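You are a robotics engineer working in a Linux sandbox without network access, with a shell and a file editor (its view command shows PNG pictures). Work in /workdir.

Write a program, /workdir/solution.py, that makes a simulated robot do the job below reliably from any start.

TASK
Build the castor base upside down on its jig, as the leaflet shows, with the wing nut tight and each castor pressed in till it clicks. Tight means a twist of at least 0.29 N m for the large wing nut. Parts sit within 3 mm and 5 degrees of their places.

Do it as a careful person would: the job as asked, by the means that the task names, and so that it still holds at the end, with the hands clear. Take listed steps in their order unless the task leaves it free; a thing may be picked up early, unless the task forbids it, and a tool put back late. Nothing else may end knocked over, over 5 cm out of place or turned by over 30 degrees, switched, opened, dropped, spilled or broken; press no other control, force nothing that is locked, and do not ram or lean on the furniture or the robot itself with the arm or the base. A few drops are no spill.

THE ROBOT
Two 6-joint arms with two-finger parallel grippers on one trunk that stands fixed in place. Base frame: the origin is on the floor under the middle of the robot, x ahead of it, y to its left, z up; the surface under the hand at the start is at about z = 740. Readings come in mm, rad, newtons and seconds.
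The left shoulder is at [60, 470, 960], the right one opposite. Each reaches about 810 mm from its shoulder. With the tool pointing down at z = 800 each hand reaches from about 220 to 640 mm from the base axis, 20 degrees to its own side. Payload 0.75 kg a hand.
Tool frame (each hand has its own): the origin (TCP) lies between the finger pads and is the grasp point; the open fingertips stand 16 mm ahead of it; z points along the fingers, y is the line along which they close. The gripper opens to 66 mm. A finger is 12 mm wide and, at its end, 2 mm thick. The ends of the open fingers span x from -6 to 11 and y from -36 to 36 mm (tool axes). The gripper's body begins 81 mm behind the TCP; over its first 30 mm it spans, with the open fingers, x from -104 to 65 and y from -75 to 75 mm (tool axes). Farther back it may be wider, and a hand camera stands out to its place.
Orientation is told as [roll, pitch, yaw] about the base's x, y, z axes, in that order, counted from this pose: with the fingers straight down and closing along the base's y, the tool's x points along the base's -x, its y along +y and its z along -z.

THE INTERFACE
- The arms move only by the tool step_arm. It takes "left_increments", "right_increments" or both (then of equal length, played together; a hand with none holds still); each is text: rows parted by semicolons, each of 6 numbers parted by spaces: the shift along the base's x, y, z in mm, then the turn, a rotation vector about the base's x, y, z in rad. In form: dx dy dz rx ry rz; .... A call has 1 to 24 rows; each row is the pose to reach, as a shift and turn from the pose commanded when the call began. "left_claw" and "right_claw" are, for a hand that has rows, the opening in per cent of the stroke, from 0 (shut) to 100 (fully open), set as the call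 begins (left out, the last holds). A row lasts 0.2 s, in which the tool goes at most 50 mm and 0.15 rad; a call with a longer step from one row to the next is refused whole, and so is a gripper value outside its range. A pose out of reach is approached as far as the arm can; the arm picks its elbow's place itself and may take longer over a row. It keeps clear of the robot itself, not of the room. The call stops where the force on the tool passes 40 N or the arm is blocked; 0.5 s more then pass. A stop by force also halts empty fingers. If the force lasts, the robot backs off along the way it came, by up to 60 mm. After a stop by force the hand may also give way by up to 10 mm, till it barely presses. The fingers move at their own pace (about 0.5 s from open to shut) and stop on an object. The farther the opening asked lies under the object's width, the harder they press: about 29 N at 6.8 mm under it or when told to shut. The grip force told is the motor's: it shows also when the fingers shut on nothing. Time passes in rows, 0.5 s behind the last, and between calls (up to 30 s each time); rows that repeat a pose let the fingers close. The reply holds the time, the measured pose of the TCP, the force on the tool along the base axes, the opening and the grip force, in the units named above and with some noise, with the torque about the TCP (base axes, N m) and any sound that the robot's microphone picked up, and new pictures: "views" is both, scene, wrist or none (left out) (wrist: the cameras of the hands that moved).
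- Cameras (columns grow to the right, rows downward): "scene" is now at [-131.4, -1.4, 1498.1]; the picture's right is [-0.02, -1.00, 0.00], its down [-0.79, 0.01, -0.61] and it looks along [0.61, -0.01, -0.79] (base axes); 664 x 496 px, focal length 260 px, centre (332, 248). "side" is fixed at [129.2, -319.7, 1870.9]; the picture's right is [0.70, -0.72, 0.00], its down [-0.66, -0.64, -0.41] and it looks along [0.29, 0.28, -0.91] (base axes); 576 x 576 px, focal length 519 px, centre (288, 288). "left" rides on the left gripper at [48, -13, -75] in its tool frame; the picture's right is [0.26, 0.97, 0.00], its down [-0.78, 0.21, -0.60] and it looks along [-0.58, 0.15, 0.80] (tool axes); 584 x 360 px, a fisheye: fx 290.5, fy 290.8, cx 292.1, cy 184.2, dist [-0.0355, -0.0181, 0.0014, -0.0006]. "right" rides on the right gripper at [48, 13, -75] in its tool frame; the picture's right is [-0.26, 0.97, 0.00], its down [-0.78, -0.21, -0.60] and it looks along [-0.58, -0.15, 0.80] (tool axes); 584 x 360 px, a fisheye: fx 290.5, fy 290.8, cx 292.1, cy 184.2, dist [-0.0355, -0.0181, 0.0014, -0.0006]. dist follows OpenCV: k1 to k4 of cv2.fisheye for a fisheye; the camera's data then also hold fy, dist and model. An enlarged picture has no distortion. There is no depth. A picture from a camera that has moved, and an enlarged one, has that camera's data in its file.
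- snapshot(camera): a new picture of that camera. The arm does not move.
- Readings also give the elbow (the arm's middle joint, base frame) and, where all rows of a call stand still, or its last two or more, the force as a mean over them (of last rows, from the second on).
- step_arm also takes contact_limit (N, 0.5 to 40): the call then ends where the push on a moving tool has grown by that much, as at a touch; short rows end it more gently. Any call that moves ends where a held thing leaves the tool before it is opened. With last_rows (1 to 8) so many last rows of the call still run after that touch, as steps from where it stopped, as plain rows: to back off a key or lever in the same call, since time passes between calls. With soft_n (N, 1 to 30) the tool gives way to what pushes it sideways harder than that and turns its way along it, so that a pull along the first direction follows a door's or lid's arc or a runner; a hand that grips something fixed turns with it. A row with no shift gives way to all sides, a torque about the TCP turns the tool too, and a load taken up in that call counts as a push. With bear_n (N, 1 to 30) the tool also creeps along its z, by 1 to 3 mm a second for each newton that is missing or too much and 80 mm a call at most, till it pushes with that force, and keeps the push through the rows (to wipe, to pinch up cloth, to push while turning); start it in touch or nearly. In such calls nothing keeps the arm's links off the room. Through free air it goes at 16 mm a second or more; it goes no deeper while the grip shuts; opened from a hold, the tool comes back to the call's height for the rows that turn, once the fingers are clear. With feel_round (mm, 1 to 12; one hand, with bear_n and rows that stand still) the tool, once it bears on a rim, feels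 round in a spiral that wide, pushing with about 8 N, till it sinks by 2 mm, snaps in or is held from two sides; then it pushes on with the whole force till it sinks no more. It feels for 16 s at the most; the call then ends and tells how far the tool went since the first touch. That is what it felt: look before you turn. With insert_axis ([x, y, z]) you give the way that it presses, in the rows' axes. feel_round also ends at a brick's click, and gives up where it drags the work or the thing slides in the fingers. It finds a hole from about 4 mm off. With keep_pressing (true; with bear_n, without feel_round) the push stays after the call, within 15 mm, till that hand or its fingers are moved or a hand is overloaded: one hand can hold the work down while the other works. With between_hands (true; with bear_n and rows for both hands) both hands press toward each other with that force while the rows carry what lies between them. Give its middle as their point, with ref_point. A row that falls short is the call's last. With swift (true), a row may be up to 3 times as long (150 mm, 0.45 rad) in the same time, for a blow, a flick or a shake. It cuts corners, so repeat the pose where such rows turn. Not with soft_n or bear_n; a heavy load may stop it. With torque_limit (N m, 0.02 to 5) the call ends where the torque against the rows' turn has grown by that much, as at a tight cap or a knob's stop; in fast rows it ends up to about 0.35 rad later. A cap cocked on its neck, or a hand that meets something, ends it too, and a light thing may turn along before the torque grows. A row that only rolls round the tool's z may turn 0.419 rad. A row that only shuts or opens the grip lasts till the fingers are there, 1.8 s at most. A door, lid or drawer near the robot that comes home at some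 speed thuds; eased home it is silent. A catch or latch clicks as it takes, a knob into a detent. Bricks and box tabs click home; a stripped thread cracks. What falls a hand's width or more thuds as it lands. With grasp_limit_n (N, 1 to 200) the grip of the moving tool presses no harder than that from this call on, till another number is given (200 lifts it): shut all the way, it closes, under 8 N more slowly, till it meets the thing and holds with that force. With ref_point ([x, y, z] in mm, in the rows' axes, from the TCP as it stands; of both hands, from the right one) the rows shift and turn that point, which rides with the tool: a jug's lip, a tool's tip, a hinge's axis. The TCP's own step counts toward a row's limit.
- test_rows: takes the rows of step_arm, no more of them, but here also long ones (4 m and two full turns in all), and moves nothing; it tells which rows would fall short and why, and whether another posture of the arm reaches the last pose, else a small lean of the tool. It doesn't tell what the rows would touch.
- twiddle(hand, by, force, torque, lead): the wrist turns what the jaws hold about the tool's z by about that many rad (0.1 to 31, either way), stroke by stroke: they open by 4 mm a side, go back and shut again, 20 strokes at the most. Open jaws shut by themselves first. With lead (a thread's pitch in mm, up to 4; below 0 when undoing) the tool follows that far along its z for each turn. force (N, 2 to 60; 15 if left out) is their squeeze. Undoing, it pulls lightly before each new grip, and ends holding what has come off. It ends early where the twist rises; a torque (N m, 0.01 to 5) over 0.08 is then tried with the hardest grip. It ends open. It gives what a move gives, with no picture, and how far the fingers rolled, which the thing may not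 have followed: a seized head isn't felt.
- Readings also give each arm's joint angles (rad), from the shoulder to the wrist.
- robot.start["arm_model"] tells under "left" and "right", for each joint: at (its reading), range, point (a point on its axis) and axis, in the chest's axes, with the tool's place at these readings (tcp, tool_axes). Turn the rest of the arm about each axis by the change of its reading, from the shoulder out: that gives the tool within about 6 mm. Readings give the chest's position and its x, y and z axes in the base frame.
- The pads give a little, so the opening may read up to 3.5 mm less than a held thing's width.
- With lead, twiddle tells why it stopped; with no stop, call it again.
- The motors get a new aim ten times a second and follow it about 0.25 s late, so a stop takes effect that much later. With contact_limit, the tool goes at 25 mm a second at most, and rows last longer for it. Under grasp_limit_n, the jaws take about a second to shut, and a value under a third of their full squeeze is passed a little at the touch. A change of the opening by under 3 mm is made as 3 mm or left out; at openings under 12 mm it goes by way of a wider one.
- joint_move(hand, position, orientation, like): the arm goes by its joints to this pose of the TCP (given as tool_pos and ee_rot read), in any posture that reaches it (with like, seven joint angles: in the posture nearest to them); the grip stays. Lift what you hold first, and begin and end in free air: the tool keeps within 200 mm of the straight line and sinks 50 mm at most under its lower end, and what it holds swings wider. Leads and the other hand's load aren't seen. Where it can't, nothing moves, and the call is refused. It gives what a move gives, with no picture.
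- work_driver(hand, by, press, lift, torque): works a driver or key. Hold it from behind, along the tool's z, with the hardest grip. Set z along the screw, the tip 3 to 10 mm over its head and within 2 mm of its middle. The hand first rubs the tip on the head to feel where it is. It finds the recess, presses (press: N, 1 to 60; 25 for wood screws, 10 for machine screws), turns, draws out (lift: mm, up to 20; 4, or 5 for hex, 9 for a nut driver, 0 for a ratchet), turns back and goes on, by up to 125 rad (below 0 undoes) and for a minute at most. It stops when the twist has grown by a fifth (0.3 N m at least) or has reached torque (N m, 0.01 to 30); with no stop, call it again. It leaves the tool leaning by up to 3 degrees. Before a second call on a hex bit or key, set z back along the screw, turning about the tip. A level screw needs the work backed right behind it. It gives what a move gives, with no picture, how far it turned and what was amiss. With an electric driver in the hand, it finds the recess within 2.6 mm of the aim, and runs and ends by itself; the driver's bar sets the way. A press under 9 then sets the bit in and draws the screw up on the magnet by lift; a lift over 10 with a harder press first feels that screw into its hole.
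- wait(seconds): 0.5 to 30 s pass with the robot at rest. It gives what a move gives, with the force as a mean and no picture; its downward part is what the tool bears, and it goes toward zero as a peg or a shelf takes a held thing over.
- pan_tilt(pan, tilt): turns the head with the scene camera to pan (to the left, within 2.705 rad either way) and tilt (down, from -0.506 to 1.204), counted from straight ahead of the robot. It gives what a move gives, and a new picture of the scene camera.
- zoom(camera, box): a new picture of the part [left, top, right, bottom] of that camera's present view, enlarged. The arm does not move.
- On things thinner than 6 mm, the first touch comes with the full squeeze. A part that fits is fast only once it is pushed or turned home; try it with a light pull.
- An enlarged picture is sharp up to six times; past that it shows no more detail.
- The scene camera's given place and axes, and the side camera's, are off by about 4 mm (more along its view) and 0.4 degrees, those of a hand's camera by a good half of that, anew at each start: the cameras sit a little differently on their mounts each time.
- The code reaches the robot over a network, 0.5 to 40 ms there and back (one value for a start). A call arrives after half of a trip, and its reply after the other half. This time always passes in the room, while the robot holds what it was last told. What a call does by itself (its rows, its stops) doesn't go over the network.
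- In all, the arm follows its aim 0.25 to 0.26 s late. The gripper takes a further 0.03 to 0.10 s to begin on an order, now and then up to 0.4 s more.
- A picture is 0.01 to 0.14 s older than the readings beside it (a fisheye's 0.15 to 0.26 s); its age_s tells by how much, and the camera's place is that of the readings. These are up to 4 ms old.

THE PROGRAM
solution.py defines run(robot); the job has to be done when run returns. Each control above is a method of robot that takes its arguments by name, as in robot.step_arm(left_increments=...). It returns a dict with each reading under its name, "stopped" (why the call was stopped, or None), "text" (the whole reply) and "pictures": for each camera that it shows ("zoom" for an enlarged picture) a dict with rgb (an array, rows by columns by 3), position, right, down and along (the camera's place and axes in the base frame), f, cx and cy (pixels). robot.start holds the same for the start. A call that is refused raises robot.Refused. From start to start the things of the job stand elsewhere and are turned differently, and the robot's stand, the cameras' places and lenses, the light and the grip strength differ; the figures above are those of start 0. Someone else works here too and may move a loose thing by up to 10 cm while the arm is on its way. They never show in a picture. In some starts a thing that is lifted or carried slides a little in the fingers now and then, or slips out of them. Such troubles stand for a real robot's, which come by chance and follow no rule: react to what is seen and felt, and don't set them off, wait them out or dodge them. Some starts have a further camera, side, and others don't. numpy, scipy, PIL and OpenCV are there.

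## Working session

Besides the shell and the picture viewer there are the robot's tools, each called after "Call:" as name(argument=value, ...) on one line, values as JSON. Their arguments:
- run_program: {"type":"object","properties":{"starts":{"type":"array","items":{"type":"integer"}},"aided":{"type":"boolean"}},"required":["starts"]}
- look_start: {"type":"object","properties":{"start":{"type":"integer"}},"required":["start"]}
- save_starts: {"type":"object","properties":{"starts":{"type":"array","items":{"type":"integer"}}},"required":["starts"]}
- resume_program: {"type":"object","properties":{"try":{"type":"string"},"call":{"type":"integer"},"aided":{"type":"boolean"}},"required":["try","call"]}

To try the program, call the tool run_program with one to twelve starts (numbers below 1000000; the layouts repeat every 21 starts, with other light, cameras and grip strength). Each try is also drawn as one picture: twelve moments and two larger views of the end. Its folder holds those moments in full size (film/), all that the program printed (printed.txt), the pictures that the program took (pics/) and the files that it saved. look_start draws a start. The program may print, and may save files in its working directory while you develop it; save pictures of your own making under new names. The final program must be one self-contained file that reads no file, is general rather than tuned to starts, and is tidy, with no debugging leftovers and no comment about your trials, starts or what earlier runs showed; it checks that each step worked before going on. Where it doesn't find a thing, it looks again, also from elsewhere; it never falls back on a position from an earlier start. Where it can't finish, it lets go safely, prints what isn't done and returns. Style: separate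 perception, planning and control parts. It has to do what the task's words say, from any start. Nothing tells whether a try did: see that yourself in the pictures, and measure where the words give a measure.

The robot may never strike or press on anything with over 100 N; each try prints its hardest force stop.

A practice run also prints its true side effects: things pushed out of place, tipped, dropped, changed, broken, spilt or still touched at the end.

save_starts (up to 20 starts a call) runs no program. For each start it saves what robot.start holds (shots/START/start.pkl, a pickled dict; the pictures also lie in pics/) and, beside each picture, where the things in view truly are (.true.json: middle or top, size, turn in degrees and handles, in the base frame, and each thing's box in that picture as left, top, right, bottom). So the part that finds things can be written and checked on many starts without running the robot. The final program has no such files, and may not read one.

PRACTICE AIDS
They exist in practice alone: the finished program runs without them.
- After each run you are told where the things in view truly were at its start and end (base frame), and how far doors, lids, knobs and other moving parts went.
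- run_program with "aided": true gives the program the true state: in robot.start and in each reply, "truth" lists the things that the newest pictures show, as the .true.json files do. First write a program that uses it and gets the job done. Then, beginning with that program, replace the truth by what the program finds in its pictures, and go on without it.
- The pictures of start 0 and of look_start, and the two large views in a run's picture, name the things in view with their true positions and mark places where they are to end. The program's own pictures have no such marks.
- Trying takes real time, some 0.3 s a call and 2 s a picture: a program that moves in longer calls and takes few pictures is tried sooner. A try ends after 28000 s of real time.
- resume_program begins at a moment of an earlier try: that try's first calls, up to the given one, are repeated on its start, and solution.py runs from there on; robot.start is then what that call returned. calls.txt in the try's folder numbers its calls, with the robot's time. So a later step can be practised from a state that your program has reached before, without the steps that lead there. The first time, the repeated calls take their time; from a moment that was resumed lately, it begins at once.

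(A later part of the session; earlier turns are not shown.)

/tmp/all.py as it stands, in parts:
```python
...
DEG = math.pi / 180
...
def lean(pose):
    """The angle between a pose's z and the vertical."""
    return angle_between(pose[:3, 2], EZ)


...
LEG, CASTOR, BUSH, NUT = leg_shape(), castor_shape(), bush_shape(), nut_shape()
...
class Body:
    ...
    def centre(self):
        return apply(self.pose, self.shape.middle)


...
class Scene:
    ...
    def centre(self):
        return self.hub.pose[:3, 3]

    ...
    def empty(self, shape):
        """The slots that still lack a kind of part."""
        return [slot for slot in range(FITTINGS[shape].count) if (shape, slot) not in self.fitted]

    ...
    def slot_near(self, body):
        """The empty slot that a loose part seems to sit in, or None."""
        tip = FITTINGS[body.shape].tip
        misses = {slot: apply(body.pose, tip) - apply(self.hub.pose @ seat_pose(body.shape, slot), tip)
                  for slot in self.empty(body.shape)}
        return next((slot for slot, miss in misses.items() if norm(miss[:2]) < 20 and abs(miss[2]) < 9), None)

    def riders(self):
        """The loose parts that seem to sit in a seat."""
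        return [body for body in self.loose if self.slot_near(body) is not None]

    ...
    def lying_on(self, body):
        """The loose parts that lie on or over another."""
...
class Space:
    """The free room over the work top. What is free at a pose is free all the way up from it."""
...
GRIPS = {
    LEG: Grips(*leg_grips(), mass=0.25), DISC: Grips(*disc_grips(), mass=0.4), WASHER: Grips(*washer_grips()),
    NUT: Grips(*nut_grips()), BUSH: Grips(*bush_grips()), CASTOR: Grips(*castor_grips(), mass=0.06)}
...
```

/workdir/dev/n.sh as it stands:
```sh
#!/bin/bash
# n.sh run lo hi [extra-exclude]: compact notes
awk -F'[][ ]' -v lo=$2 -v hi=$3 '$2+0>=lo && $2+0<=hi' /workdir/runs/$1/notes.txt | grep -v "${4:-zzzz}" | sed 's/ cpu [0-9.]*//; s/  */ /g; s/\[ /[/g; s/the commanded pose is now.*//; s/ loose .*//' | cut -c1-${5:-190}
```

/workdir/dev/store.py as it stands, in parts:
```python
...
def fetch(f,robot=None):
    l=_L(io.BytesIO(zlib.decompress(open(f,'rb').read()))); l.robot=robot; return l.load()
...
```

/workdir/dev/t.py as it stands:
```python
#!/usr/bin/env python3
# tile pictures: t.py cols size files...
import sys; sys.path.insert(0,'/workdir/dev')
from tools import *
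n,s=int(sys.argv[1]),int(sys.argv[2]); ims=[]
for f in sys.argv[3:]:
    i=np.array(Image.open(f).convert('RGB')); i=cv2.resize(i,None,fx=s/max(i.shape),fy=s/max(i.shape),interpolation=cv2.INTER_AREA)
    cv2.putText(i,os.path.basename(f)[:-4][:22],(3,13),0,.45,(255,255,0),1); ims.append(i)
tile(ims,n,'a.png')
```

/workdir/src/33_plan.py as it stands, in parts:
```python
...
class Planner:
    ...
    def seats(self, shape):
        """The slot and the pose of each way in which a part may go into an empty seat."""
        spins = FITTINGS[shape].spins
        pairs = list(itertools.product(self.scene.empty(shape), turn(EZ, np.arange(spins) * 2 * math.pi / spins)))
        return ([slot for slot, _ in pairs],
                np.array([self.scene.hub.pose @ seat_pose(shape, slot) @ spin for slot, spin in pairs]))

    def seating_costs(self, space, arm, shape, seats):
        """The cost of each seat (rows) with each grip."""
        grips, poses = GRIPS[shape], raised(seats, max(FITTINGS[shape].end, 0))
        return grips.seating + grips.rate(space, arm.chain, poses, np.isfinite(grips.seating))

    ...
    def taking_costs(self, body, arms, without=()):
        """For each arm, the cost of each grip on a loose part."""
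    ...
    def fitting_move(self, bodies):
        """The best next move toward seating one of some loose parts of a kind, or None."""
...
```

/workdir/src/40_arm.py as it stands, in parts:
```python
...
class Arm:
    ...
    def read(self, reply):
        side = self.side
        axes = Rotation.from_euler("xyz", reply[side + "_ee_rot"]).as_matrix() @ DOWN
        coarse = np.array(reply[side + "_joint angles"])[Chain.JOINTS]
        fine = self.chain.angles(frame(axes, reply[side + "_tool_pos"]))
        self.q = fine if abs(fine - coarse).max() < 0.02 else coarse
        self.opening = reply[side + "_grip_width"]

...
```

Call:
run_program(starts=[33,35,36,58])

```text
start 33: the program ran to its end; ended at 1260 s after 1097 calls; force stops 0; side effects: none; picture: runs/048_start33/film.png
truly, at the start (base frame, mm): stool leg middle [321.0, 208.0, 760.0], turned 93.0 degrees; castor bush middle [442.0, -213.0, 764.0], turned -161.0 degrees; stool leg middle [381.0, 272.0, 760.0], turned 93.0 degrees; castor bush middle [400.0, -585.0, 752.0], turned 61.0 degrees; stool leg middle [438.0, 250.0, 760.0], turned 90.0 degrees; castor bush middle [476.0, -346.0, 752.0], turned 150.0 degrees; stool leg middle [515.0, 275.0, 760.0], turned -96.0 degrees; castor bush middle [620.0, -137.0, 764.0], turned 93.0 degrees; stool leg middle [688.0, 281.0, 760.0], turned -147.0 degrees; castor bush middle [356.0, -269.0, 752.0], turned 21.0 degrees; clamp disc middle [665.0, -350.0, 748.0], turned -90.0 degrees; clamp washer middle [330.0, -350.0, 763.0], turned -90.0 degrees; stool castor middle [458.0, -474.0, 751.0], turned -169.0 degrees; stool castor middle [573.0, -353.0, 761.0], turned -86.0 degrees; stool castor middle [638.0, -578.0, 761.0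], turned -126.0 degrees; stool castor middle [394.0, -350.0, 761.0], turned -64.0 degrees
truly, at the end (base frame, mm): stool leg middle [539.0, -201.0, 782.0], turned -71.0 degrees; castor bush middle [562.0, -269.0, 790.0], turned 139.0 degrees; stool leg middle [543.0, 31.0, 782.0], turned 69.0 degrees; castor bush middle [338.0, -192.0, 790.0], turned 134.0 degrees; stool leg middle [623.0, -89.0, 782.0], turned -3.0 degrees; castor bush middle [695.0, -92.0, 790.0], turned -98.0 degrees; stool leg middle [404.0, -8.0, 782.0], turned 141.0 degrees; castor bush middle [568.0, 99.0, 790.0], turned 69.0 degrees; stool leg middle [399.0, -153.0, 782.0], turned -147.0 degrees; castor bush middle [347.0, 37.0, 790.0], turned 63.0 degrees; clamp disc middle [500.0, -84.0, 810.0], turned 43.0 degrees; clamp washer middle [500.0, -84.0, 819.0], turned -124.0 degrees; stool castor middle [564.0, 85.0, 810.0], turned -109.0 degrees; stool castor middle [549.0, -274.0, 810.0], turned -160.0 degrees; stool castor middle [336.0, 29.0, 810.0], turned -144.0 degrees; stool castor middle [707.0, -100.0, 810.0], turned -31.0 degrees
Trying again: the left arm stopped: stopped in row 4 (left hand): the held thing left the tool; the commanded pose is now the measured one.
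Trying again: the leg and its seat are not both to be seen.
The castor base is built.

start 35: the program ran to its end; ended at 1199 s after 1036 calls; force stops 0; side effects: none; picture: runs/048_start35/film.png
truly, at the start (base frame, mm): stool leg middle [381.0, 132.0, 760.0], turned 6.0 degrees; castor bush middle [365.0, -60.0, 764.0], turned -174.0 degrees; stool leg middle [345.0, 299.0, 760.0], turned 106.0 degrees; castor bush middle [399.0, -353.0, 752.0], turned 137.0 degrees; stool leg middle [432.0, 298.0, 760.0], turned 87.0 degrees; castor bush middle [498.0, -204.0, 764.0], turned 36.0 degrees; stool leg middle [499.0, 294.0, 760.0], turned 88.0 degrees; castor bush middle [288.0, -401.0, 750.0], turned -100.0 degrees; stool leg middle [674.0, 299.0, 760.0], turned -150.0 degrees; castor bush middle [275.0, -468.0, 752.0], turned 58.0 degrees; clamp disc middle [668.0, -410.0, 748.0], turned -75.0 degrees; clamp washer middle [330.0, -350.0, 763.0], turned -90.0 degrees; stool castor middle [368.0, -284.0, 761.0], turned 4.0 degrees; stool castor middle [563.0, -392.0, 761.0], turned 172.0 degrees; stool castor middle [494.0, -330.0, 761.0], turned -62.0 degrees; stool castor middle [779.0, -562.0, 763.0], turned -45.0 degrees
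truly, at the end (base frame, mm): stool leg middle [405.0, -7.0, 782.0], turned 140.0 degrees; castor bush middle [561.0, -270.0, 790.0], turned 117.0 degrees; stool leg middle [398.0, -151.0, 782.0], turned -147.0 degrees; castor bush middle [571.0, 98.0, 790.0], turned -21.0 degrees; stool leg middle [544.0, 31.0, 782.0], turned 69.0 degrees; castor bush middle [696.0, -95.0, 790.0], turned -40.0 degrees; stool leg middle [623.0, -90.0, 782.0], turned -3.0 degrees; castor bush middle [350.0, 39.0, 790.0], turned 80.0 degrees; stool leg middle [538.0, -201.0, 782.0], turned -72.0 degrees; castor bush middle [337.0, -190.0, 790.0], turned 72.0 degrees; clamp disc middle [500.0, -84.0, 810.0], turned 72.0 degrees; clamp washer middle [501.0, -85.0, 819.0], turned -131.0 degrees; stool castor middle [350.0, -186.0, 810.0], turned 16.0 degrees; stool castor middle [549.0, -278.0, 810.0], turned -145.0 degrees; stool castor middle [338.0, 31.0, 810.0], turned -144.0 degrees; stool castor middle [585.0, 96.0, 810.0], turned -9.0 degrees
The castor base is built.

start 36: the program ran to its end; ended at 3234 s after 2163 calls; force stops 0; side effects: none; picture: runs/048_start36/film.png
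truly, at the start (base frame, mm): stool leg middle [341.0, 237.0, 760.0], turned 28.0 degrees; castor bush middle [267.0, -207.0, 752.0], turned -6.0 degrees; stool leg middle [679.0, 289.0, 760.0], turned 102.0 degrees; castor bush middle [486.0, 108.0, 764.0], turned 17.0 degrees; stool leg middle [429.0, 424.0, 760.0], turned 93.0 degrees; castor bush middle [312.0, -491.0, 752.0], turned -47.0 degrees; stool leg middle [310.0, 498.0, 760.0], turned 79.0 degrees; castor bush middle [576.0, -87.0, 764.0], turned 68.0 degrees; stool leg middle [556.0, 347.0, 760.0], turned -78.0 degrees; castor bush middle [460.0, -364.0, 752.0], turned -34.0 degrees; clamp disc middle [656.0, -201.0, 748.0], turned -80.0 degrees; clamp washer middle [330.0, -250.0, 763.0], turned -90.0 degrees; stool castor middle [288.0, -109.0, 761.0], turned -37.0 degrees; stool castor middle [689.0, -428.0, 761.0], turned 122.0 degrees; stool castor middle [582.0, -220.0, 761.0], turned -88.0 degrees; stool castor middle [690.0, -357.0, 761.0], turned 130.0 degrees
truly, at the end (base frame, mm): stool leg middle [606.0, -48.0, 782.0], turned -30.0 degrees; castor bush middle [497.0, -503.0, 752.0], turned -15.0 degrees; stool leg middle [453.0, 128.0, 782.0], turned 113.0 degrees; castor bush middle [425.0, 194.0, 790.0], turned -16.0 degrees; stool leg middle [471.0, -105.0, 782.0], turned -104.0 degrees; castor bush middle [312.0, -491.0, 752.0], turned -47.0 degrees; stool leg middle [378.0, 6.0, 782.0], turned -176.0 degrees; castor bush middle [306.0, 0.0, 790.0], turned -144.0 degrees; stool leg middle [593.0, 96.0, 782.0], turned 42.0 degrees; castor bush middle [454.0, -175.0, 790.0], turned 3.0 degrees; clamp disc middle [501.0, 14.0, 810.0], turned -53.0 degrees; clamp washer middle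 [501.0, 14.0, 819.0], turned 63.0 degrees; stool castor middle [288.0, -109.0, 761.0], turned -37.0 degrees; stool castor middle [689.0, -428.0, 761.0], turned 122.0 degrees; stool castor middle [573.0, -493.0, 761.0], turned -1.0 degrees; stool castor middle [690.0, -357.0, 761.0], turned 130.0 degrees
Trying again: the fingers did not close on the bush as planned.
Trying again: the left arm stopped: stopped in row 6 (left hand): the held thing left the tool; the commanded pose is now the measured one.
Trying again: the right arm stopped: stopped in row 6 (right hand): the held thing left the tool; the commanded pose is now the measured one.
Not done: 3 x bush not fitted; 5 x castor not fitted.

start 58: the program ran to its end; ended at 1294 s after 1154 calls; force stops 0; side effects: none; picture: runs/048_start58/film.png
truly, at the start (base frame, mm): stool leg middle [313.0, 422.0, 760.0], turned 100.0 degrees; castor bush middle [459.0, -182.0, 764.0], turned 56.0 degrees; stool leg middle [383.0, 312.0, 760.0], turned -90.0 degrees; castor bush middle [576.0, -537.0, 752.0], turned 102.0 degrees; stool leg middle [444.0, 342.0, 760.0], turned 92.0 degrees; castor bush middle [372.0, -60.0, 764.0], turned 139.0 degrees; stool leg middle [505.0, 363.0, 760.0], turned 87.0 degrees; castor bush middle [557.0, -153.0, 764.0], turned 140.0 degrees; stool leg middle [670.0, 282.0, 760.0], turned 73.0 degrees; castor bush middle [637.0, -244.0, 752.0], turned 46.0 degrees; clamp disc middle [678.0, -375.0, 748.0], turned 143.0 degrees; clamp washer middle [330.0, -300.0, 763.0], turned -90.0 degrees; stool castor middle [298.0, -206.0, 761.0], turned 58.0 degrees; stool castor middle [291.0, -344.0, 761.0], turned -33.0 degrees; stool castor middle [420.0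, -303.0, 761.0], turned -17.0 degrees; stool castor middle [630.0, -390.0, 751.0], turned -106.0 degrees
truly, at the end (base frame, mm): stool leg middle [541.0, -150.0, 782.0], turned -70.0 degrees; castor bush middle [566.0, -218.0, 790.0], turned 170.0 degrees; stool leg middle [623.0, -36.0, 782.0], turned -2.0 degrees; castor bush middle [696.0, -39.0, 790.0], turned -142.0 degrees; stool leg middle [540.0, 82.0, 782.0], turned 70.0 degrees; castor bush middle [340.0, -145.0, 790.0], turned -146.0 degrees; stool leg middle [402.0, 40.0, 782.0], turned 142.0 degrees; castor bush middle [565.0, 150.0, 790.0], turned -170.0 degrees; stool leg middle [400.0, -105.0, 782.0], turned -146.0 degrees; castor bush middle [345.0, 84.0, 790.0], turned 45.0 degrees; clamp disc middle [500.0, -34.0, 810.0], turned -76.0 degrees; clamp washer middle [500.0, -34.0, 819.0], turned -76.0 degrees; stool castor middle [343.0, 97.0, 810.0], turned 97.0 degrees; stool castor middle [695.0, -52.0, 810.0], turned -91.0 degrees; stool castor middle [354.0, -141.0, 810.0], turned 17.0 degrees; stool castor middle [557.0, -228.0, 810.0], turned -132.0 degrees
Trying again: the left arm has no free way to where it is needed.
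The castor base is built.
```

```bash
cd /workdir; grep -a "TROUBLE\|MOVE\|FITTED\|TURN\|STOP\|overview\|close_view" runs/048_start36/notes.txt | cut -c1-200 | awk '{print}' | sed -n 1,130p
```

```text
[57 59s] overview cpu 9.7 turned 0.0 fitted 0 missing {} loose [('leg', 310, 501, 762), ('leg', 343, 239, 762), ('leg', 558, 352, 762), ('leg', 431, 428, 761), ('leg', 681, 294, 762), ('clam', 664, -1
[57 59s] MOVE left bush [491.4 112.7 763.6] cost 4.0 staging
[68 85s] TROUBLE Trouble the fingers did not close on the bush as planned ['fit_one', 'clear', 'carry_out', '_', 'carry_out', '_', 'grasp']
[83 91s] overview cpu 2.9 turned 0.0 fitted 0 missing {} loose [('leg', 310, 501, 762), ('leg', 343, 239, 762), ('leg', 558, 352, 762), ('leg', 431, 428, 761), ('leg', 681, 294, 762), ('clam', 664, -1
[83 91s] MOVE right bush [583.6 -83.2 763.4] cost 4.4 staging
[105 123s] MOVE left bush [579.8  73.3 763.4] cost 5.2 staging
[129 163s] MOVE left leg [558.3 352.  761.6] cost 0.0 
[159 193s] FITTED leg 2
[159 193s] TURN 90
[167 203s] MOVE left leg [343.2 239.5 762.3] cost 0.0 
[202 241s] FITTED leg 1
[202 241s] TURN 102
[213 261s] MOVE left leg [430.5 427.6 761.1] cost 0.1 
[244 296s] FITTED leg 0
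[244 296s] TURN 96
[256 316s] MOVE left leg [310.3 501.3 761.6] cost 0.4 
[271 338s] STOP stopped in row 6 (left hand): the held thing left the tool; the commanded pose is now the measured one
[271 338s] TROUBLE Stopped the left arm stopped: stopped in row 6 (left hand): the held thing left the tool; the commanded pose is now the measured one ['fit_one', 'carry_out', '_', 'carry_out', 'seat
[288 345s] overview cpu 3.0 turned -142.3 fitted 3 missing {} loose [('leg', 681, 294, 762), ('clam', 664, -197, 747), ('cast', 581, -217, 761), ('cast', 290, -113, 759), ('cast', 707, -349, 759), ('c
[288 345s] MOVE left leg [378.4 441.3 761.5] cost 0.3 
[325 383s] FITTED leg 4
[325 383s] TURN 42
[334 393s] MOVE left leg [680.5 294.4 761.9] cost 5.9 staging
[353 420s] TROUBLE Mislaid the leg is not where it was ['fit_one', 'carry_out', '_', 'carry_out', 'put_down', 'set_down', '_', 'release']
[367 424s] overview cpu 4.7 turned -102.1 fitted 4 missing {} loose [('clam', 664, -197, 747), ('cast', 581, -217, 761), ('cast', 290, -113, 759), ('cast', 707, -349, 759), ('cast', 709, -422, 758), (
[371 435s] MOVE left bush [342.9  -5.2 807.1] cost 5.7 staging
[379 450s] close_view cpu 0.7 turned -100.7 fitted 4 missing {} loose [('clam', 664, -197, 747), ('cast', 581, -217, 761), ('cast', 290, -113, 759), ('cast', 707, -349, 759), ('cast', 709, -422, 758),
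[379 450s] TROUBLE Mislaid the bush is not where it was ['fit_one', 'clear', 'carry_out', '_', 'carry_out', 'sight']
[393 456s] overview cpu 3.4 turned -102.1 fitted 4 missing {} loose [('clam', 664, -197, 747), ('cast', 581, -217, 761), ('cast', 290, -113, 759), ('cast', 707, -349, 759), ('cast', 709, -422, 758), (
[397 465s] MOVE left bush [429.9  15.9 815.4] cost 6.9 staging
[401 474s] close_view cpu 1.8 turned -100.7 fitted 4 missing {'bush': 1} loose [('clam', 664, -197, 747), ('cast', 581, -217, 761), ('cast', 290, -113, 759), ('cast', 707, -349, 759), ('cast', 709, -4
[401 474s] TROUBLE Mislaid the bush is not where it was ['fit_one', 'clear', 'carry_out', '_', 'carry_out', 'sight']
[415 480s] overview cpu 3.2 turned -102.1 fitted 4 missing {} loose [('clam', 664, -197, 747), ('cast', 581, -217, 761), ('cast', 290, -113, 759), ('cast', 707, -349, 759), ('cast', 709, -422, 758), (
[419 490s] MOVE left bush [410.9   1.5 809. ] cost 4.4 staging
[423 502s] close_view cpu 2.0 turned -100.6 fitted 4 missing {'bush': 1} loose [('clam', 664, -197, 747), ('cast', 581, -217, 761), ('cast', 290, -113, 759), ('cast', 707, -349, 759), ('cast', 709, -4
[423 502s] TROUBLE Mislaid the bush is not where it was ['fit_one', 'clear', 'carry_out', '_', 'carry_out', 'sight']
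[437 508s] overview cpu 3.8 turned -102.1 fitted 4 missing {'bush': 1} loose [('clam', 664, -197, 747), ('cast', 581, -217, 761), ('cast', 290, -113, 759), ('cast', 707, -349, 759), ('cast', 709, -422
[441 519s] MOVE left leg [406.5 428.8 761.6] cost 0.4 
[469 555s] FITTED leg 3
[469 555s] MOVE right castor [ 581.3 -216.8  761.4] cost 5.5 staging
[494 588s] MOVE right clamp disc [ 664.4 -196.8  747.2] cost 1.9 
[530 621s] FITTED clamp disc 0
[530 621s] MOVE right washer [ 337.2 -248.2  763. ] cost 4.3 
[556 649s] FITTED washer 0
[556 649s] MOVE right wing nut [ 347.  -363.6  752.7] cost 3.4 
[582 676s] FITTED wing nut 0
[686 812s] STOP stopped in row 1 (left hand): the held thing left the tool; the commanded pose is now the measured one
[712 832s] overview cpu 3.0 turned -102.4 fitted 8 missing {} loose [('cast', 290, -113, 759), ('cast', 707, -349, 759), ('cast', 709, -422, 758), ('cast', 429, -492, 760), ('bush', 468, -362, 752), (
[712 832s] MOVE right bush [ 468.3 -361.8  751.9] cost 0.3 
[738 860s] TROUBLE Replan  ['fit_one', 'carry_out', '_', 'carry_out', 'seat', 'finish']
[738 860s] MOVE right bush [ 508.9 -499.   754.7] cost 0.3 
[774 900s] FITTED bush 4
[774 900s] MOVE left bush [397.9 469.7 752. ] cost 0.3 
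[805 937s] FITTED bush 3
[805 937s] MOVE right bush [ 273.7 -205.6  751.6] cost 2.0 
[829 978s] MOVE right bush [ 503.5 -500.   754.2] cost 2.0 
[846 1002s] MOVE right bush [ 502.4 -498.6  754.4] cost 2.0 
[863 1032s] MOVE right bush [ 503.3 -500.3  754.8] cost 2.0 
[882 1064s] MOVE right bush [ 505.  -500.7  754.2] cost 2.0 
[896 1087s] MOVE right bush [ 506.  -500.7  754.2] cost 2.0 
[910 1110s] MOVE right bush [ 502.4 -500.8  754.5] cost 2.0 
[925 1138s] MOVE right bush [ 502.3 -498.6  754.7] cost 2.0 
[940 1161s] MOVE right bush [ 503.4 -499.8  754.6] cost 2.0 
[955 1190s] MOVE right bush [ 503.3 -499.5  754.1] cost 2.0 
[971 1221s] MOVE right bush [ 504.3 -501.   754.5] cost 2.0 
[986 1244s] MOVE right bush [ 504.6 -499.6  754.7] cost 2.0 
[1002 1274s] MOVE right bush [ 502.5 -501.   754.1] cost 2.0 
[1021 1300s] MOVE right bush [ 503.  -500.1  754.2] cost 2.0 
[1038 1330s] MOVE right bush [ 502.1 -500.   754.5] cost 2.0 
[1054 1358s] MOVE right bush [ 503.  -501.1  754.5] cost 2.0 
[1068 1380s] MOVE right bush [ 504.8 -500.   754.2] cost 2.0 
[1083 1408s] MOVE right bush [ 504.4 -500.8  754.7] cost 2.0 
[1101 1439s] MOVE right bush [ 503.9 -498.9  754.1] cost 2.0 
[1119 1468s] MOVE right bush [ 503.5 -500.2  754.7] cost 2.0 
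[1134 1491s] MOVE right bush [ 502.1 -500.4  754.5] cost 2.0 
[1151 1521s] MOVE right bush [ 503.8 -498.8  754.9] cost 2.0 
[1168 1546s] MOVE right bush [ 503.9 -500.4  754.3] cost 2.0 
[1184 1574s] MOVE right bush [ 503.1 -499.8  754.4] cost 2.0 
[1200 1603s] MOVE right bush [ 502.7 -500.8  754.6] cost 2.0 
[1216 1626s] MOVE right bush [ 501.7 -499.3  754.1] cost 2.0 
[1231 1649s] MOVE right bush [ 503.5 -500.9  754.9] cost 2.0 
[1247 1678s] MOVE right bush [ 503.3 -499.9  754.9] cost 2.0 
[1262 1705s] MOVE right bush [ 502.9 -500.5  754.2] cost 2.0 
[1277 1728s] MOVE right bush [ 503.  -501.   754.1] cost 2.0 
[1295 1754s] MOVE right bush [ 502.2 -500.2  754.3] cost 2.0 
[1309 1777s] MOVE right bush [ 502.4 -500.4  754.4] cost 2.0 
[1325 1806s] MOVE right bush [ 503.1 -500.5  754.6] cost 2.0 
[1343 1836s] MOVE right bush [ 503.9 -500.7  754.5] cost 2.0 
[1358 1865s] MOVE right bush [ 504.8 -500.5  754.6] cost 2.0 
[1372 1888s] MOVE right bush [ 503.7 -500.1  754.5] cost 2.0 
[1386 1911s] MOVE right bush [ 504.7 -499.6  754.6] cost 2.0 
[1405 1942s] MOVE right bush [ 502.8 -500.4  754.3] cost 2.0 
[1421 1966s] MOVE right bush [ 504.1 -500.6  754.7] cost 2.0 
[1440 1997s] MOVE right bush [ 505.  -500.1  754.7] cost 2.0 
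[1456 2022s] MOVE right bush [ 503.4 -500.   754.7] cost 2.0 
[1474 2048s] MOVE right bush [ 504.5 -501.   755.3] cost 2.0 
[1492 2079s] MOVE right bush [ 505.2 -499.8  754.7] cost 2.0 
[1509 2109s] MOVE right bush [ 503.4 -500.1  754.5] cost 2.0 
[1525 2138s] MOVE right bush [ 504.7 -501.1  754.3] cost 2.0 
[1541 2163s] MOVE right bush [ 502.2 -500.1  754.4] cost 2.0 
[1558 2193s] MOVE right bush [ 504.3 -500.6  754.4] cost 2.0 
[1575 2218s] MOVE right bush [ 503.8 -500.6  754.6] cost 2.0 
[1590 2243s] MOVE right bush [ 503.9 -499.9  754.5] cost 2.0 
[1597 2261s] STOP stopped in row 6 (right hand): the held thing left the tool; the commanded pose is now the measured one
[1597 2261s] TROUBLE Stopped the right arm stopped: stopped in row 6 (right hand): the held thing left the tool; the commanded pose is now the measured one ['fit_one', 'carry_out', '_', 'carry_out', '
[1614 2266s] overview cpu 3.1 turned -103.2 fitted 10 missing {} loose [('cast', 290, -113, 759), ('cast', 707, -349, 759), ('cast', 709, -422, 758), ('cast', 429, -492, 760), ('bush', 321, -490, 752)
[1614 2266s] MOVE right bush [ 503.7 -499.2  751.9] cost 2.0 
[1632 2300s] MOVE right bush [ 502.9 -500.2  754.4] cost 2.0 
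[1649 2330s] MOVE right bush [ 502.7 -499.6  754.5] cost 2.0 
[1666 2361s] MOVE right bush [ 503.3 -500.5  754.3] cost 2.0 
[1682 2390s] MOVE right bush [ 501.6 -500.2  754.4] cost 2.0 
[1700 2422s] MOVE right bush [ 503.4 -499.8  754.3] cost 2.0 
[1718 2453s] MOVE right bush [ 503.9 -499.6  754.5] cost 2.0 
[1735 2484s] MOVE right bush [ 504.3 -500.2  754.6] cost 2.0 
[1749 2507s] MOVE right bush [ 502.4 -501.   754.5] cost 2.0 
[1766 2537s] MOVE right bush [ 505.7 -499.6  754.6] cost 2.0 
[1781 2563s] MOVE right bush [ 503.6 -500.1  754.8] cost 2.0 
[1797 2594s] MOVE right bush [ 503.4 -501.9  754.5] cost 2.0 
[1811 2618s] MOVE right bush [ 503.4 -501.4  754.3] cost 2.0 
[1825 2642s] MOVE right bush [ 504.8 -499.9  754.3] cost 2.0 
[1842 2673s] MOVE right bush [ 503.3 -500.3  754.5] cost 2.0 
[1858 2704s] MOVE right bush [ 503.7 -499.7  754.3] cost 2.0 
[1873 2727s] MOVE right bush [ 503.3 -499.9  754.2] cost 2.0 
[1888 2756s] MOVE right bush [ 502.6 -499.8  754.6] cost 2.0 
[1907 2789s] MOVE right bush [ 503.6 -500.1  754.1] cost 2.0 
[1922 2812s] MOVE right bush [ 503.5 -499.9  754.6] cost 2.0 
[1939 2838s] MOVE right bush [ 504.3 -500.4  754.4] cost 2.0 
[1953 2861s] MOVE right bush [ 504.5 -500.   754.2] cost 2.0 
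[1969 2890s] MOVE right bush [ 504.1 -500.2  754.4] cost 2.0 
[1986 2917s] MOVE right bush [ 502.9 -500.2  754.6] cost 2.0 
```

```bash
cd /workdir; grep -a "^\[712 \|^\[1614 " runs/048_start36/notes.txt | grep overview | cut -c1-700; dev/n.sh 048_start36 805 865 sync 200 | head -60; cat dev/store.py; cat dev/lib.py
```

```text
[712 832s] overview cpu 3.0 turned -102.4 fitted 8 missing {} loose [('cast', 290, -113, 759), ('cast', 707, -349, 759), ('cast', 709, -422, 758), ('cast', 429, -492, 760), ('bush', 468, -362, 752), ('bush', 274, -206, 752), ('bush', 321, -490, 752), ('bush', 509, -499, 755), ('cast', 581, -498, 763), ('bush', 398, 470, 752)]
[1614 2266s] overview cpu 3.1 turned -103.2 fitted 10 missing {} loose [('cast', 290, -113, 759), ('cast', 707, -349, 759), ('cast', 709, -422, 758), ('cast', 429, -492, 760), ('bush', 321, -490, 752), ('cast', 581, -498, 763), ('bush', 461, -172, 791), ('bush', 504, -499, 752)]
[805 937s] find_released bush s0.73 n141 d[1.3 -0.1 0.9 -0.3 -0. -0. ] 
[805 937s] seated_slot leg s0.78 n178 d[1.4 -0.5 1. 0. -0.2 -0.1] 3
[805 937s] FITTED bush 3
[805 937s] MOVE right bush [273.7 -205.6 751.6] cost 2.0 
[811 952s] refine bush s0.78 n154 d[0.5 1.1 2.1 -0.3 -0.8 0. ] 
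[811 952s] seated_slot None
[817 958s] grasp 134 tilt 1 q [0.91 0.38 2.12 -0.04 0.69 -0.38] miss [-0.2 -0.6 -0.3 0.1 -0.6 0.2] width 23.4 of 25.0 F [-1.2 -1.2 0.1]
[818 959s] lift [0.1 0.1 32.2 -0.3 0.2 -0. ] res 7.56
[823 972s] find_load bush s0.67 n154 d[-0. -0.2 0.1 -0.2 -0.2 -0. ] 
[825 974s] release [502. -500. 739.7] off [1.6 0. 2.3 0.2 -0.2 0.2] tilt 1 q [-0.06 0.59 1.72 -0.04 0.86 1.96] F [-5.6 -0.1 11.8]
[829 978s] find_released bush s0.75 n150 d[1.5 -0.1 2.4 -0.3 0.1 0. ] 
[829 978s] MOVE right bush [503.5 -500. 754.2] cost 2.0 
[831 984s] refine bush s0.75 n151 d[-0.1 0.1 0.5 0.1 -0.1 0. ] 
[831 984s] seated_slot None
[837 990s] grasp 134 tilt 0 q [-0.06 0.59 1.7 -0.05 0.89 1.97] miss [-1. -0.4 -1.2 -0.2 -0.1 -0.2] width 23.4 of 25.0 F [-2.8 -0.9 -0.2]
[838 991s] lift [-1.3 0.2 32.2 0.2 -0.1 0.2] res 5.66
[840 997s] find_load bush s0.67 n152 d[0.1 0.4 -0. -0.1 -0.1 -0. ] 
[842 999s] release [502. -500. 739.7] off [0.6 1.6 2.4 0.2 0. 0. ] tilt 1 q [-0.06 0.59 1.7 -0.04 0.89 1.97] F [-7.7 0.7 12.8]
[846 1002s] find_released bush s0.75 n152 d[0.3 1.3 2.7 -0.1 0.2 -0. ] 
[846 1002s] MOVE right bush [502.4 -498.6 754.4] cost 2.0 
[848 1009s] refine bush s0.74 n152 d[-0. 0. -0.3 -0.1 -0.2 0. ] 
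[848 1009s] seated_slot None
[853 1014s] grasp 134 tilt 1 q [-0.05 0.59 1.71 -0.07 0.88 2. ] miss [0.2 0.7 0.2 0.4 -0.3 0.3] width 23.4 of 25.0 F [3.4 -1.2 2.6]
[854 1015s] lift [-0.8 0.6 31. 0.1 -0. 0.3] res 5.67
[857 1027s] find_load bush s0.66 n155 d[-0.2 -0.3 0. 0. 0.3 0. ] 
[859 1029s] release [502. -500. 739.7] off [1.5 -0.2 2.2 0.2 -0.2 0.2] tilt 1 q [-0.05 0.6 1.7 -0.04 0.87 -1.17] F [-1.2 0.3 14. ]
[863 1032s] find_released bush s0.77 n153 d[1.3 -0.3 3.1 -0. 0.2 -0. ] 
[863 1032s] MOVE right bush [503.3 -500.3 754.8] cost 2.0 
[865 1039s] refine bush s0.77 n152 d[0.1 -0. -0.1 -0.3 -0.2 0. ] 
[865 1039s] seated_slot None
import pickle,time,zlib,traceback,io,os
np.set_printoptions(precision=1,suppress=True,linewidth=200)
SHAPES=dict({s.name:s for s in(HUB,LEG,DISC,WASHER,NUT,BUSH,CASTOR,RACK,PEG_BOARD,STAND,LEAFLET)},jig=JIG,fork=CASTOR_FORK,bushed=BUSHED_LEG,f1=FINGERS[1],f2=FINGERS[-1])
SHAPE_IDS={id(s):k for k,s in SHAPES.items()}
U=np.array([1,1,1,57.3,57.3,57.3])
def _vget(v):
    d=dict(v.__dict__,tensors={})
    if '_png' not in v.__dict__: v._png=cv2.imencode('.png',np.ascontiguousarray(v.rgb),[cv2.IMWRITE_PNG_COMPRESSION,1])[1]
    d['_png']=v._png; d.pop('rgb'); return d
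def _vset(v,d): v.__dict__.update(d); v.rgb=cv2.imdecode(d['_png'],1)
View.__getstate__=_vget; View.__setstate__=_vset
class _P(pickle.Pickler):
    def persistent_id(s,o):
        if isinstance(o,Shape): return ('shape',SHAPE_IDS[id(o)])
        if isinstance(o,type) and globals().get(o.__name__) is o and o.__module__==View.__module__: return ('class',o.__name__)
        if type(o).__name__ in('Proxy','Fake'): return ('robot','')
class _L(pickle.Unpickler):
    def persistent_load(s,p): return SHAPES[p[1]] if p[0]=='shape' else globals()[p[1]] if p[0]=='class' else s.robot
def store(o,f):
    b=io.BytesIO(); _P(b,4).dump(o); open(f,'wb').write(zlib.compress(b.getvalue(),1))
def fetch(f,robot=None):
    l=_L(io.BytesIO(zlib.decompress(open(f,'rb').read()))); l.robot=robot; return l.load()
def overlay(view,bodies,covers=()):
    im=view.rgb.copy()
    for b in bodies:
        pl,tg,_=visible_edges(view,b,[*bodies,*covers])
        if not len(pl): continue
        px,n,_=edge_pixels(view,b,pl,tg); o,t=match_edges(view,px,n,1.)
        for p,tt in zip(px,t): cv2.circle(im,(int(round(p[0])),int(round(p[1]))),1,(0,255,0) if tt>.4 else (255,0,0),-1)
    return im
import glob,sys
sys.path.insert(0,'/workdir/dev')
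for _f in sorted(glob.glob('/workdir/src/*.py')): exec(compile(open(_f).read(),_f,'exec'))
exec(compile(open('/workdir/dev/store.py').read(),'store','exec'))
from tools import load,pics,tile,rect
import pickle,json,time,os
def draw(view,bodies,scale=1,crop=None,gamma=1,pad=15):
    im=cv2.resize((255*(view.rgb/255.)**gamma).astype(np.uint8),None,fx=scale,fy=scale,interpolation=cv2.INTER_CUBIC); allp=[]
    for b in bodies:
        pl,tg,_=visible_edges(view,b,bodies)
        if not len(pl): continue
        px,n,_=edge_pixels(view,b,pl,tg); o,t=match_edges(view,px,n,1.)
        if crop is None or crop is True or b is crop: allp.append(px)
        for p,tt in zip(px,t):
            q=(p+.5)*scale-.5
            cv2.circle(im,(int(round(q[0])),int(round(q[1]))),1,(0,255,0) if tt>.4 else (255,0,0),-1)
    if crop is not None and allp:
        a=np.vstack(allp); lo=np.maximum((a.min(0)-pad)*scale,0).astype(int); hi=((a.max(0)+pad)*scale).astype(int)
        im=im[lo[1]:hi[1],lo[0]:hi[0]]
    return im
def shapefit(build,P,sight,free,iters=6,widths=(3,2,1.3,1,1,1),prior=3.):
    """build(P)->dict name->Shape; sight: [(view,[bodies with .kind])]; fits params `free` with all poses"""
    for it in range(iters):
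        S=build(P)
        for v,g in sight:
            for b in g: b.shape=S[b.kind]
        dS=[build({**P,k:P[k]+1e-3}) for k in free]
        bodies=[b for b in dict.fromkeys(b for v,g in sight for b in(v.camera,*g)) if b.spread is not None]
        sl={b:slice(6*i,6*i+6) for i,b in enumerate(bodies)}; n=6*len(bodies); N=np.zeros((n+len(free),)*2); g_=np.zeros(len(N))
        N[n:,n:]=np.eye(len(free))/prior**2; w=widths[min(it,len(widths)-1)]; res=[]
        for b in bodies:
            W=np.linalg.inv(b.spread); N[sl[b],sl[b]]=W; g_[sl[b]]=W@untwist(inverse(b.pose)@b.guess)
        for v,g in sight:
            for b in g:
                pl,tg,num=visible_edges(v,b,g)
                if not len(pl): continue
                px,nm,loc=edge_pixels(v,b,pl,tg); o,t=match_edges(v,px,nm,w)
                s=np.c_[nm,-(nm*loc[:,:2]).sum(1)/loc[:,2]]*v.f/loc[:,2:]
                J=np.zeros((len(pl),len(N))); own=s@(v.camera.pose[:3,:3].T@b.pose[:3,:3])
                if v.camera in sl: J[:,sl[v.camera]]=np.c_[-s,np.cross(s,loc)]
                if b in sl: J[:,sl[b]]=np.c_[own,np.cross(pl,own)]
                eye=apply(inverse(b.pose),v.camera.pose[:3,3])
                for k,d in enumerate(dS):
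                    p2,_,n2=d[b.kind].facing(eye); m=dict(zip(n2,p2))
                    dp=np.array([m.get(i,p)-p for i,p in zip(num,pl)])/1e-3; dp[np.abs(dp).max(1)>500]=0
                    J[:,n+k]=(dp*own).sum(1)
                Wt=J.T*(t/w**2); N+=Wt@J; g_+=Wt@o; res.append(np.c_[o,t])
        C=np.linalg.inv(N); st=C@g_
        for b in bodies: b.pose=b.pose@twist(st[sl[b]])
        for k,name in enumerate(free): P[name]+=st[n+k]
    r=np.vstack(res); print('rms',np.sqrt((r[:,0]**2*r[:,1]).sum()/r[:,1].sum()).round(3),'trust',r[:,1].mean().round(2))
    print({k:(round(float(P[k]),2),round(float(np.sqrt(C[n+i,n+i])),2)) for i,k in enumerate(free)})
    S=build(P)
    for v,g in sight:
        for b in g: b.shape=S[b.kind]
    return S
def kb(kind,S,pose,spread=None):
    b=Body(pose,spread,S[kind]); b.kind=kind; return b
```

```bash
cd /workdir; dev/n.sh 048_start36 712 745 sync 220; cat > /tmp/a.py <<'E'
exec(open('/workdir/dev/lib.py').read())
class R: pass
for n in ('0738','0805'):
    j=fetch('/workdir/runs/048_start36/st/%s.pkl'%n,R()); sc=j.scene; P=j.planner
    print([(b.shape.name,b.centre.round(1),round(lean(b.pose)/DEG,1)) for b in sc.loose]); rs=sc.riders(); print('riders',[(b.centre,sc.slot_near(b)) for b in rs], sc.empty(BUSH))
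    for b in rs:
        print('lying',sc.lying_on(b),{a.side:c.min() for a,c in P.taking_costs(b,P.arms).items()}, P.fitting_move([b]))
        for a in P.arms:
            g=GRIPS[BUSH]; print(a.side,P.seating_costs(Space(sc),a,BUSH,P.seats(BUSH)[1]).reshape(len(sc.empty(BUSH)),-1).min(1))
E
OMP_NUM_THREADS=1 python3 /tmp/a.py
```

```text
[712 832s] overview turned -102.4 fitted 8 missing {}
[712 832s] MOVE right bush [468.3 -361.8 751.9] cost 0.3 
[716 841s] refine bush s0.74 n152 d[-0.1 0.1 2.1 -0.4 -0.4 0. ] 
[716 841s] seated_slot None
[721 846s] grasp 134 tilt 1 q [0.28 0.55 1.78 -0.06 0.85 -1.02] miss [-0. 0.1 -0.1 0.3 -0.2 -0.2] width 23.4 of 25.0 F [0. -0.3 -1.1]
[722 847s] lift [0.2 -0.1 31.3 -0. -0.2 0. ] res 5.99
[726 851s] find_load bush s0.64 n154 d[0.1 0. -0.2 -0. -0.2 -0. ] 
[726 851s] find_support leg s0.75 n157 d[0.6 -0.6 0.6 0. 0.1 0.6] 
[726 851s] look miss [-3.8 0.2 33.9] rot [-0.2 0. -0.4] F [-1.5 0. -0.7] w 23.4 m 103
[731 854s] find_load bush s0.70 n154 d[0. -0. 0. -0. 0. -0.] 
[731 854s] find_support leg s0.73 n154 d[0.1 0.1 0.1 0.1 0. 0. ] 
[731 854s] look miss [-0.1 0. 24.9] rot [0.1 -0.2 -0.2] F [0.2 1.4 -0.3] w 23.4 m 111
[733 856s] find_load bush s0.67 n138 d[-0.1 0. 0. 0.2 0.3 -0. ] 
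[733 856s] find_support leg s0.77 n158 d[-1.3 -0.3 -0.1 -0. 0. -0.9] 
[733 856s] look miss [-0.1 -0.6 10.8] rot [-0.2 0.6 1.1] F [0.4 0.4 1.7] w 23.4 m 126
[734 857s] release [464.4 -172.7 778.6] off [-1.3 -0.4 5.8 -0.2 0.5 0.2] tilt 1 q [0.66 0.69 1.35 -0.06 1.16 -1.28] F [1.3 1.6 2.5]
[738 860s] find_released bush s0.74 n117 d[-3.1 0.8 0.5 0.1 -0.6 -0. ] 
[738 860s] seated_slot leg LOST s0.00 n0 d[0. 0. 0. 0. 0. 0.] None
[738 860s] TROUBLE Replan ['fit_one', 'carry_out', '_', 'carry_out', 'seat', 'finish']
[738 860s] MOVE right bush [508.9 -499. 754.7] cost 0.3 
[742 872s] refine bush s0.77 n152 d[-1.1 1.2 -0.1 0.3 0.2 -0. ] 
[742 872s] seated_slot None
[('castor', array([ 290.4, -113.4,  758.6]), 89.5), ('castor', array([ 706.7, -348.8,  759.3]), 90.5), ('castor', array([ 708.7, -422. ,  758.4]), 90.4), ('castor', array([ 429.4, -492. ,  760.1]), 89.3), ('bush', array([ 273.7, -205.6,  751.6]), 1.0), ('bush', array([ 320.6, -490.2,  751.9]), 0.3), ('bush', array([ 508.9, -499. ,  754.7]), 0.4), ('castor', array([ 581.1, -497.9,  762.7]), 89.9), ('bush', array([397.9, 469.7, 752. ]), 0.3), ('bush', array([ 461.2, -172. ,  791.1]), 0.4)]
riders [(array([ 461.2  , -171.951,  791.094]), 0)] [0, 1, 2, 3, 4]
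lying [] {'left': np.float64(inf), 'right': np.float64(inf)} None
left [  inf   inf 2.457 0.25  0.25 ]
right [2.001 3.821   inf   inf 0.251]
[('castor', array([ 290.4, -113.4,  758.6]), 89.5), ('castor', array([ 706.7, -348.8,  759.3]), 90.5), ('castor', array([ 708.7, -422. ,  758.4]), 90.4), ('castor', array([ 429.4, -492. ,  760.1]), 89.3), ('bush', array([ 273.7, -205.6,  751.6]), 1.0), ('bush', array([ 320.6, -490.2,  751.9]), 0.3), ('castor', array([ 581.1, -497.9,  762.7]), 89.9), ('bush', array([ 461.2, -172. ,  791.1]), 0.4)]
riders [(array([ 461.2  , -171.951,  791.094]), 0)] [0, 1, 2]
lying [] {'left': np.float64(inf), 'right': np.float64(inf)} None
left [  inf   inf 2.471]
right [2.001 3.736   inf]
```

```bash
cd /workdir; ls runs/048_start36/o | grep "^0738\|^0353"; python3 dev/t.py 3 500 runs/048_start36/s/0738.jpg runs/048_start36/s/0353.jpg runs/048_start36/s/0367.jpg; dev/n.sh 048_start36 334 367 sync 220
```

```text
0353_find_released.pkl
0738_find_released.pkl
0738_seated_slot.pkl
[334 393s] find_leg leg s0.81 n381 d[0.4 -2.5 0.9 -0.1 -0.2 1.4] 
[334 393s] turned 42.6 -> -98.9
[334 393s] MOVE left leg [680.5 294.4 761.9] cost 5.9 staging
[338 401s] refine leg s0.80 n410 d[2.2 -0.1 -0.7 -0.6 -0.4 -0.7] 
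[338 401s] seated_slot None
[342 405s] grasp 94 tilt 31 q [0.05 0.9 1.21 0.58 0.72 2. ] miss [-0.7 0.2 0. 0.1 0.7 0.1] width 33.0 of 33.9 F [0.9 0.9 -0.4]
[343 406s] lift [-0.4 -1.5 32. -0.4 -0. -0. ] res 1.99
[347 413s] find_load leg LOST s0.00 n0 d[0. 0. 0. 0. 0. 0.] 
[349 416s] release [422. 444. 740.] off [-2.5 0. 1.4 0.2 0.6 0.1] tilt 31 q [0.17 0.91 1.19 0.02 1.59 0.01] F [0.6 0. 13. ]
[353 420s] find_released leg LOST s0.00 n0 d[0. 0. 0. 0. 0. 0.] leg LOST s0.00 n0 d[0. 0. 0. 0. 0. 0.] 
[353 420s] TROUBLE Mislaid the leg is not where it was ['fit_one', 'carry_out', '_', 'carry_out', 'put_down', 'set_down', '_', 'release']
[367 424s] overview turned -102.1 fitted 4 missing {}
```

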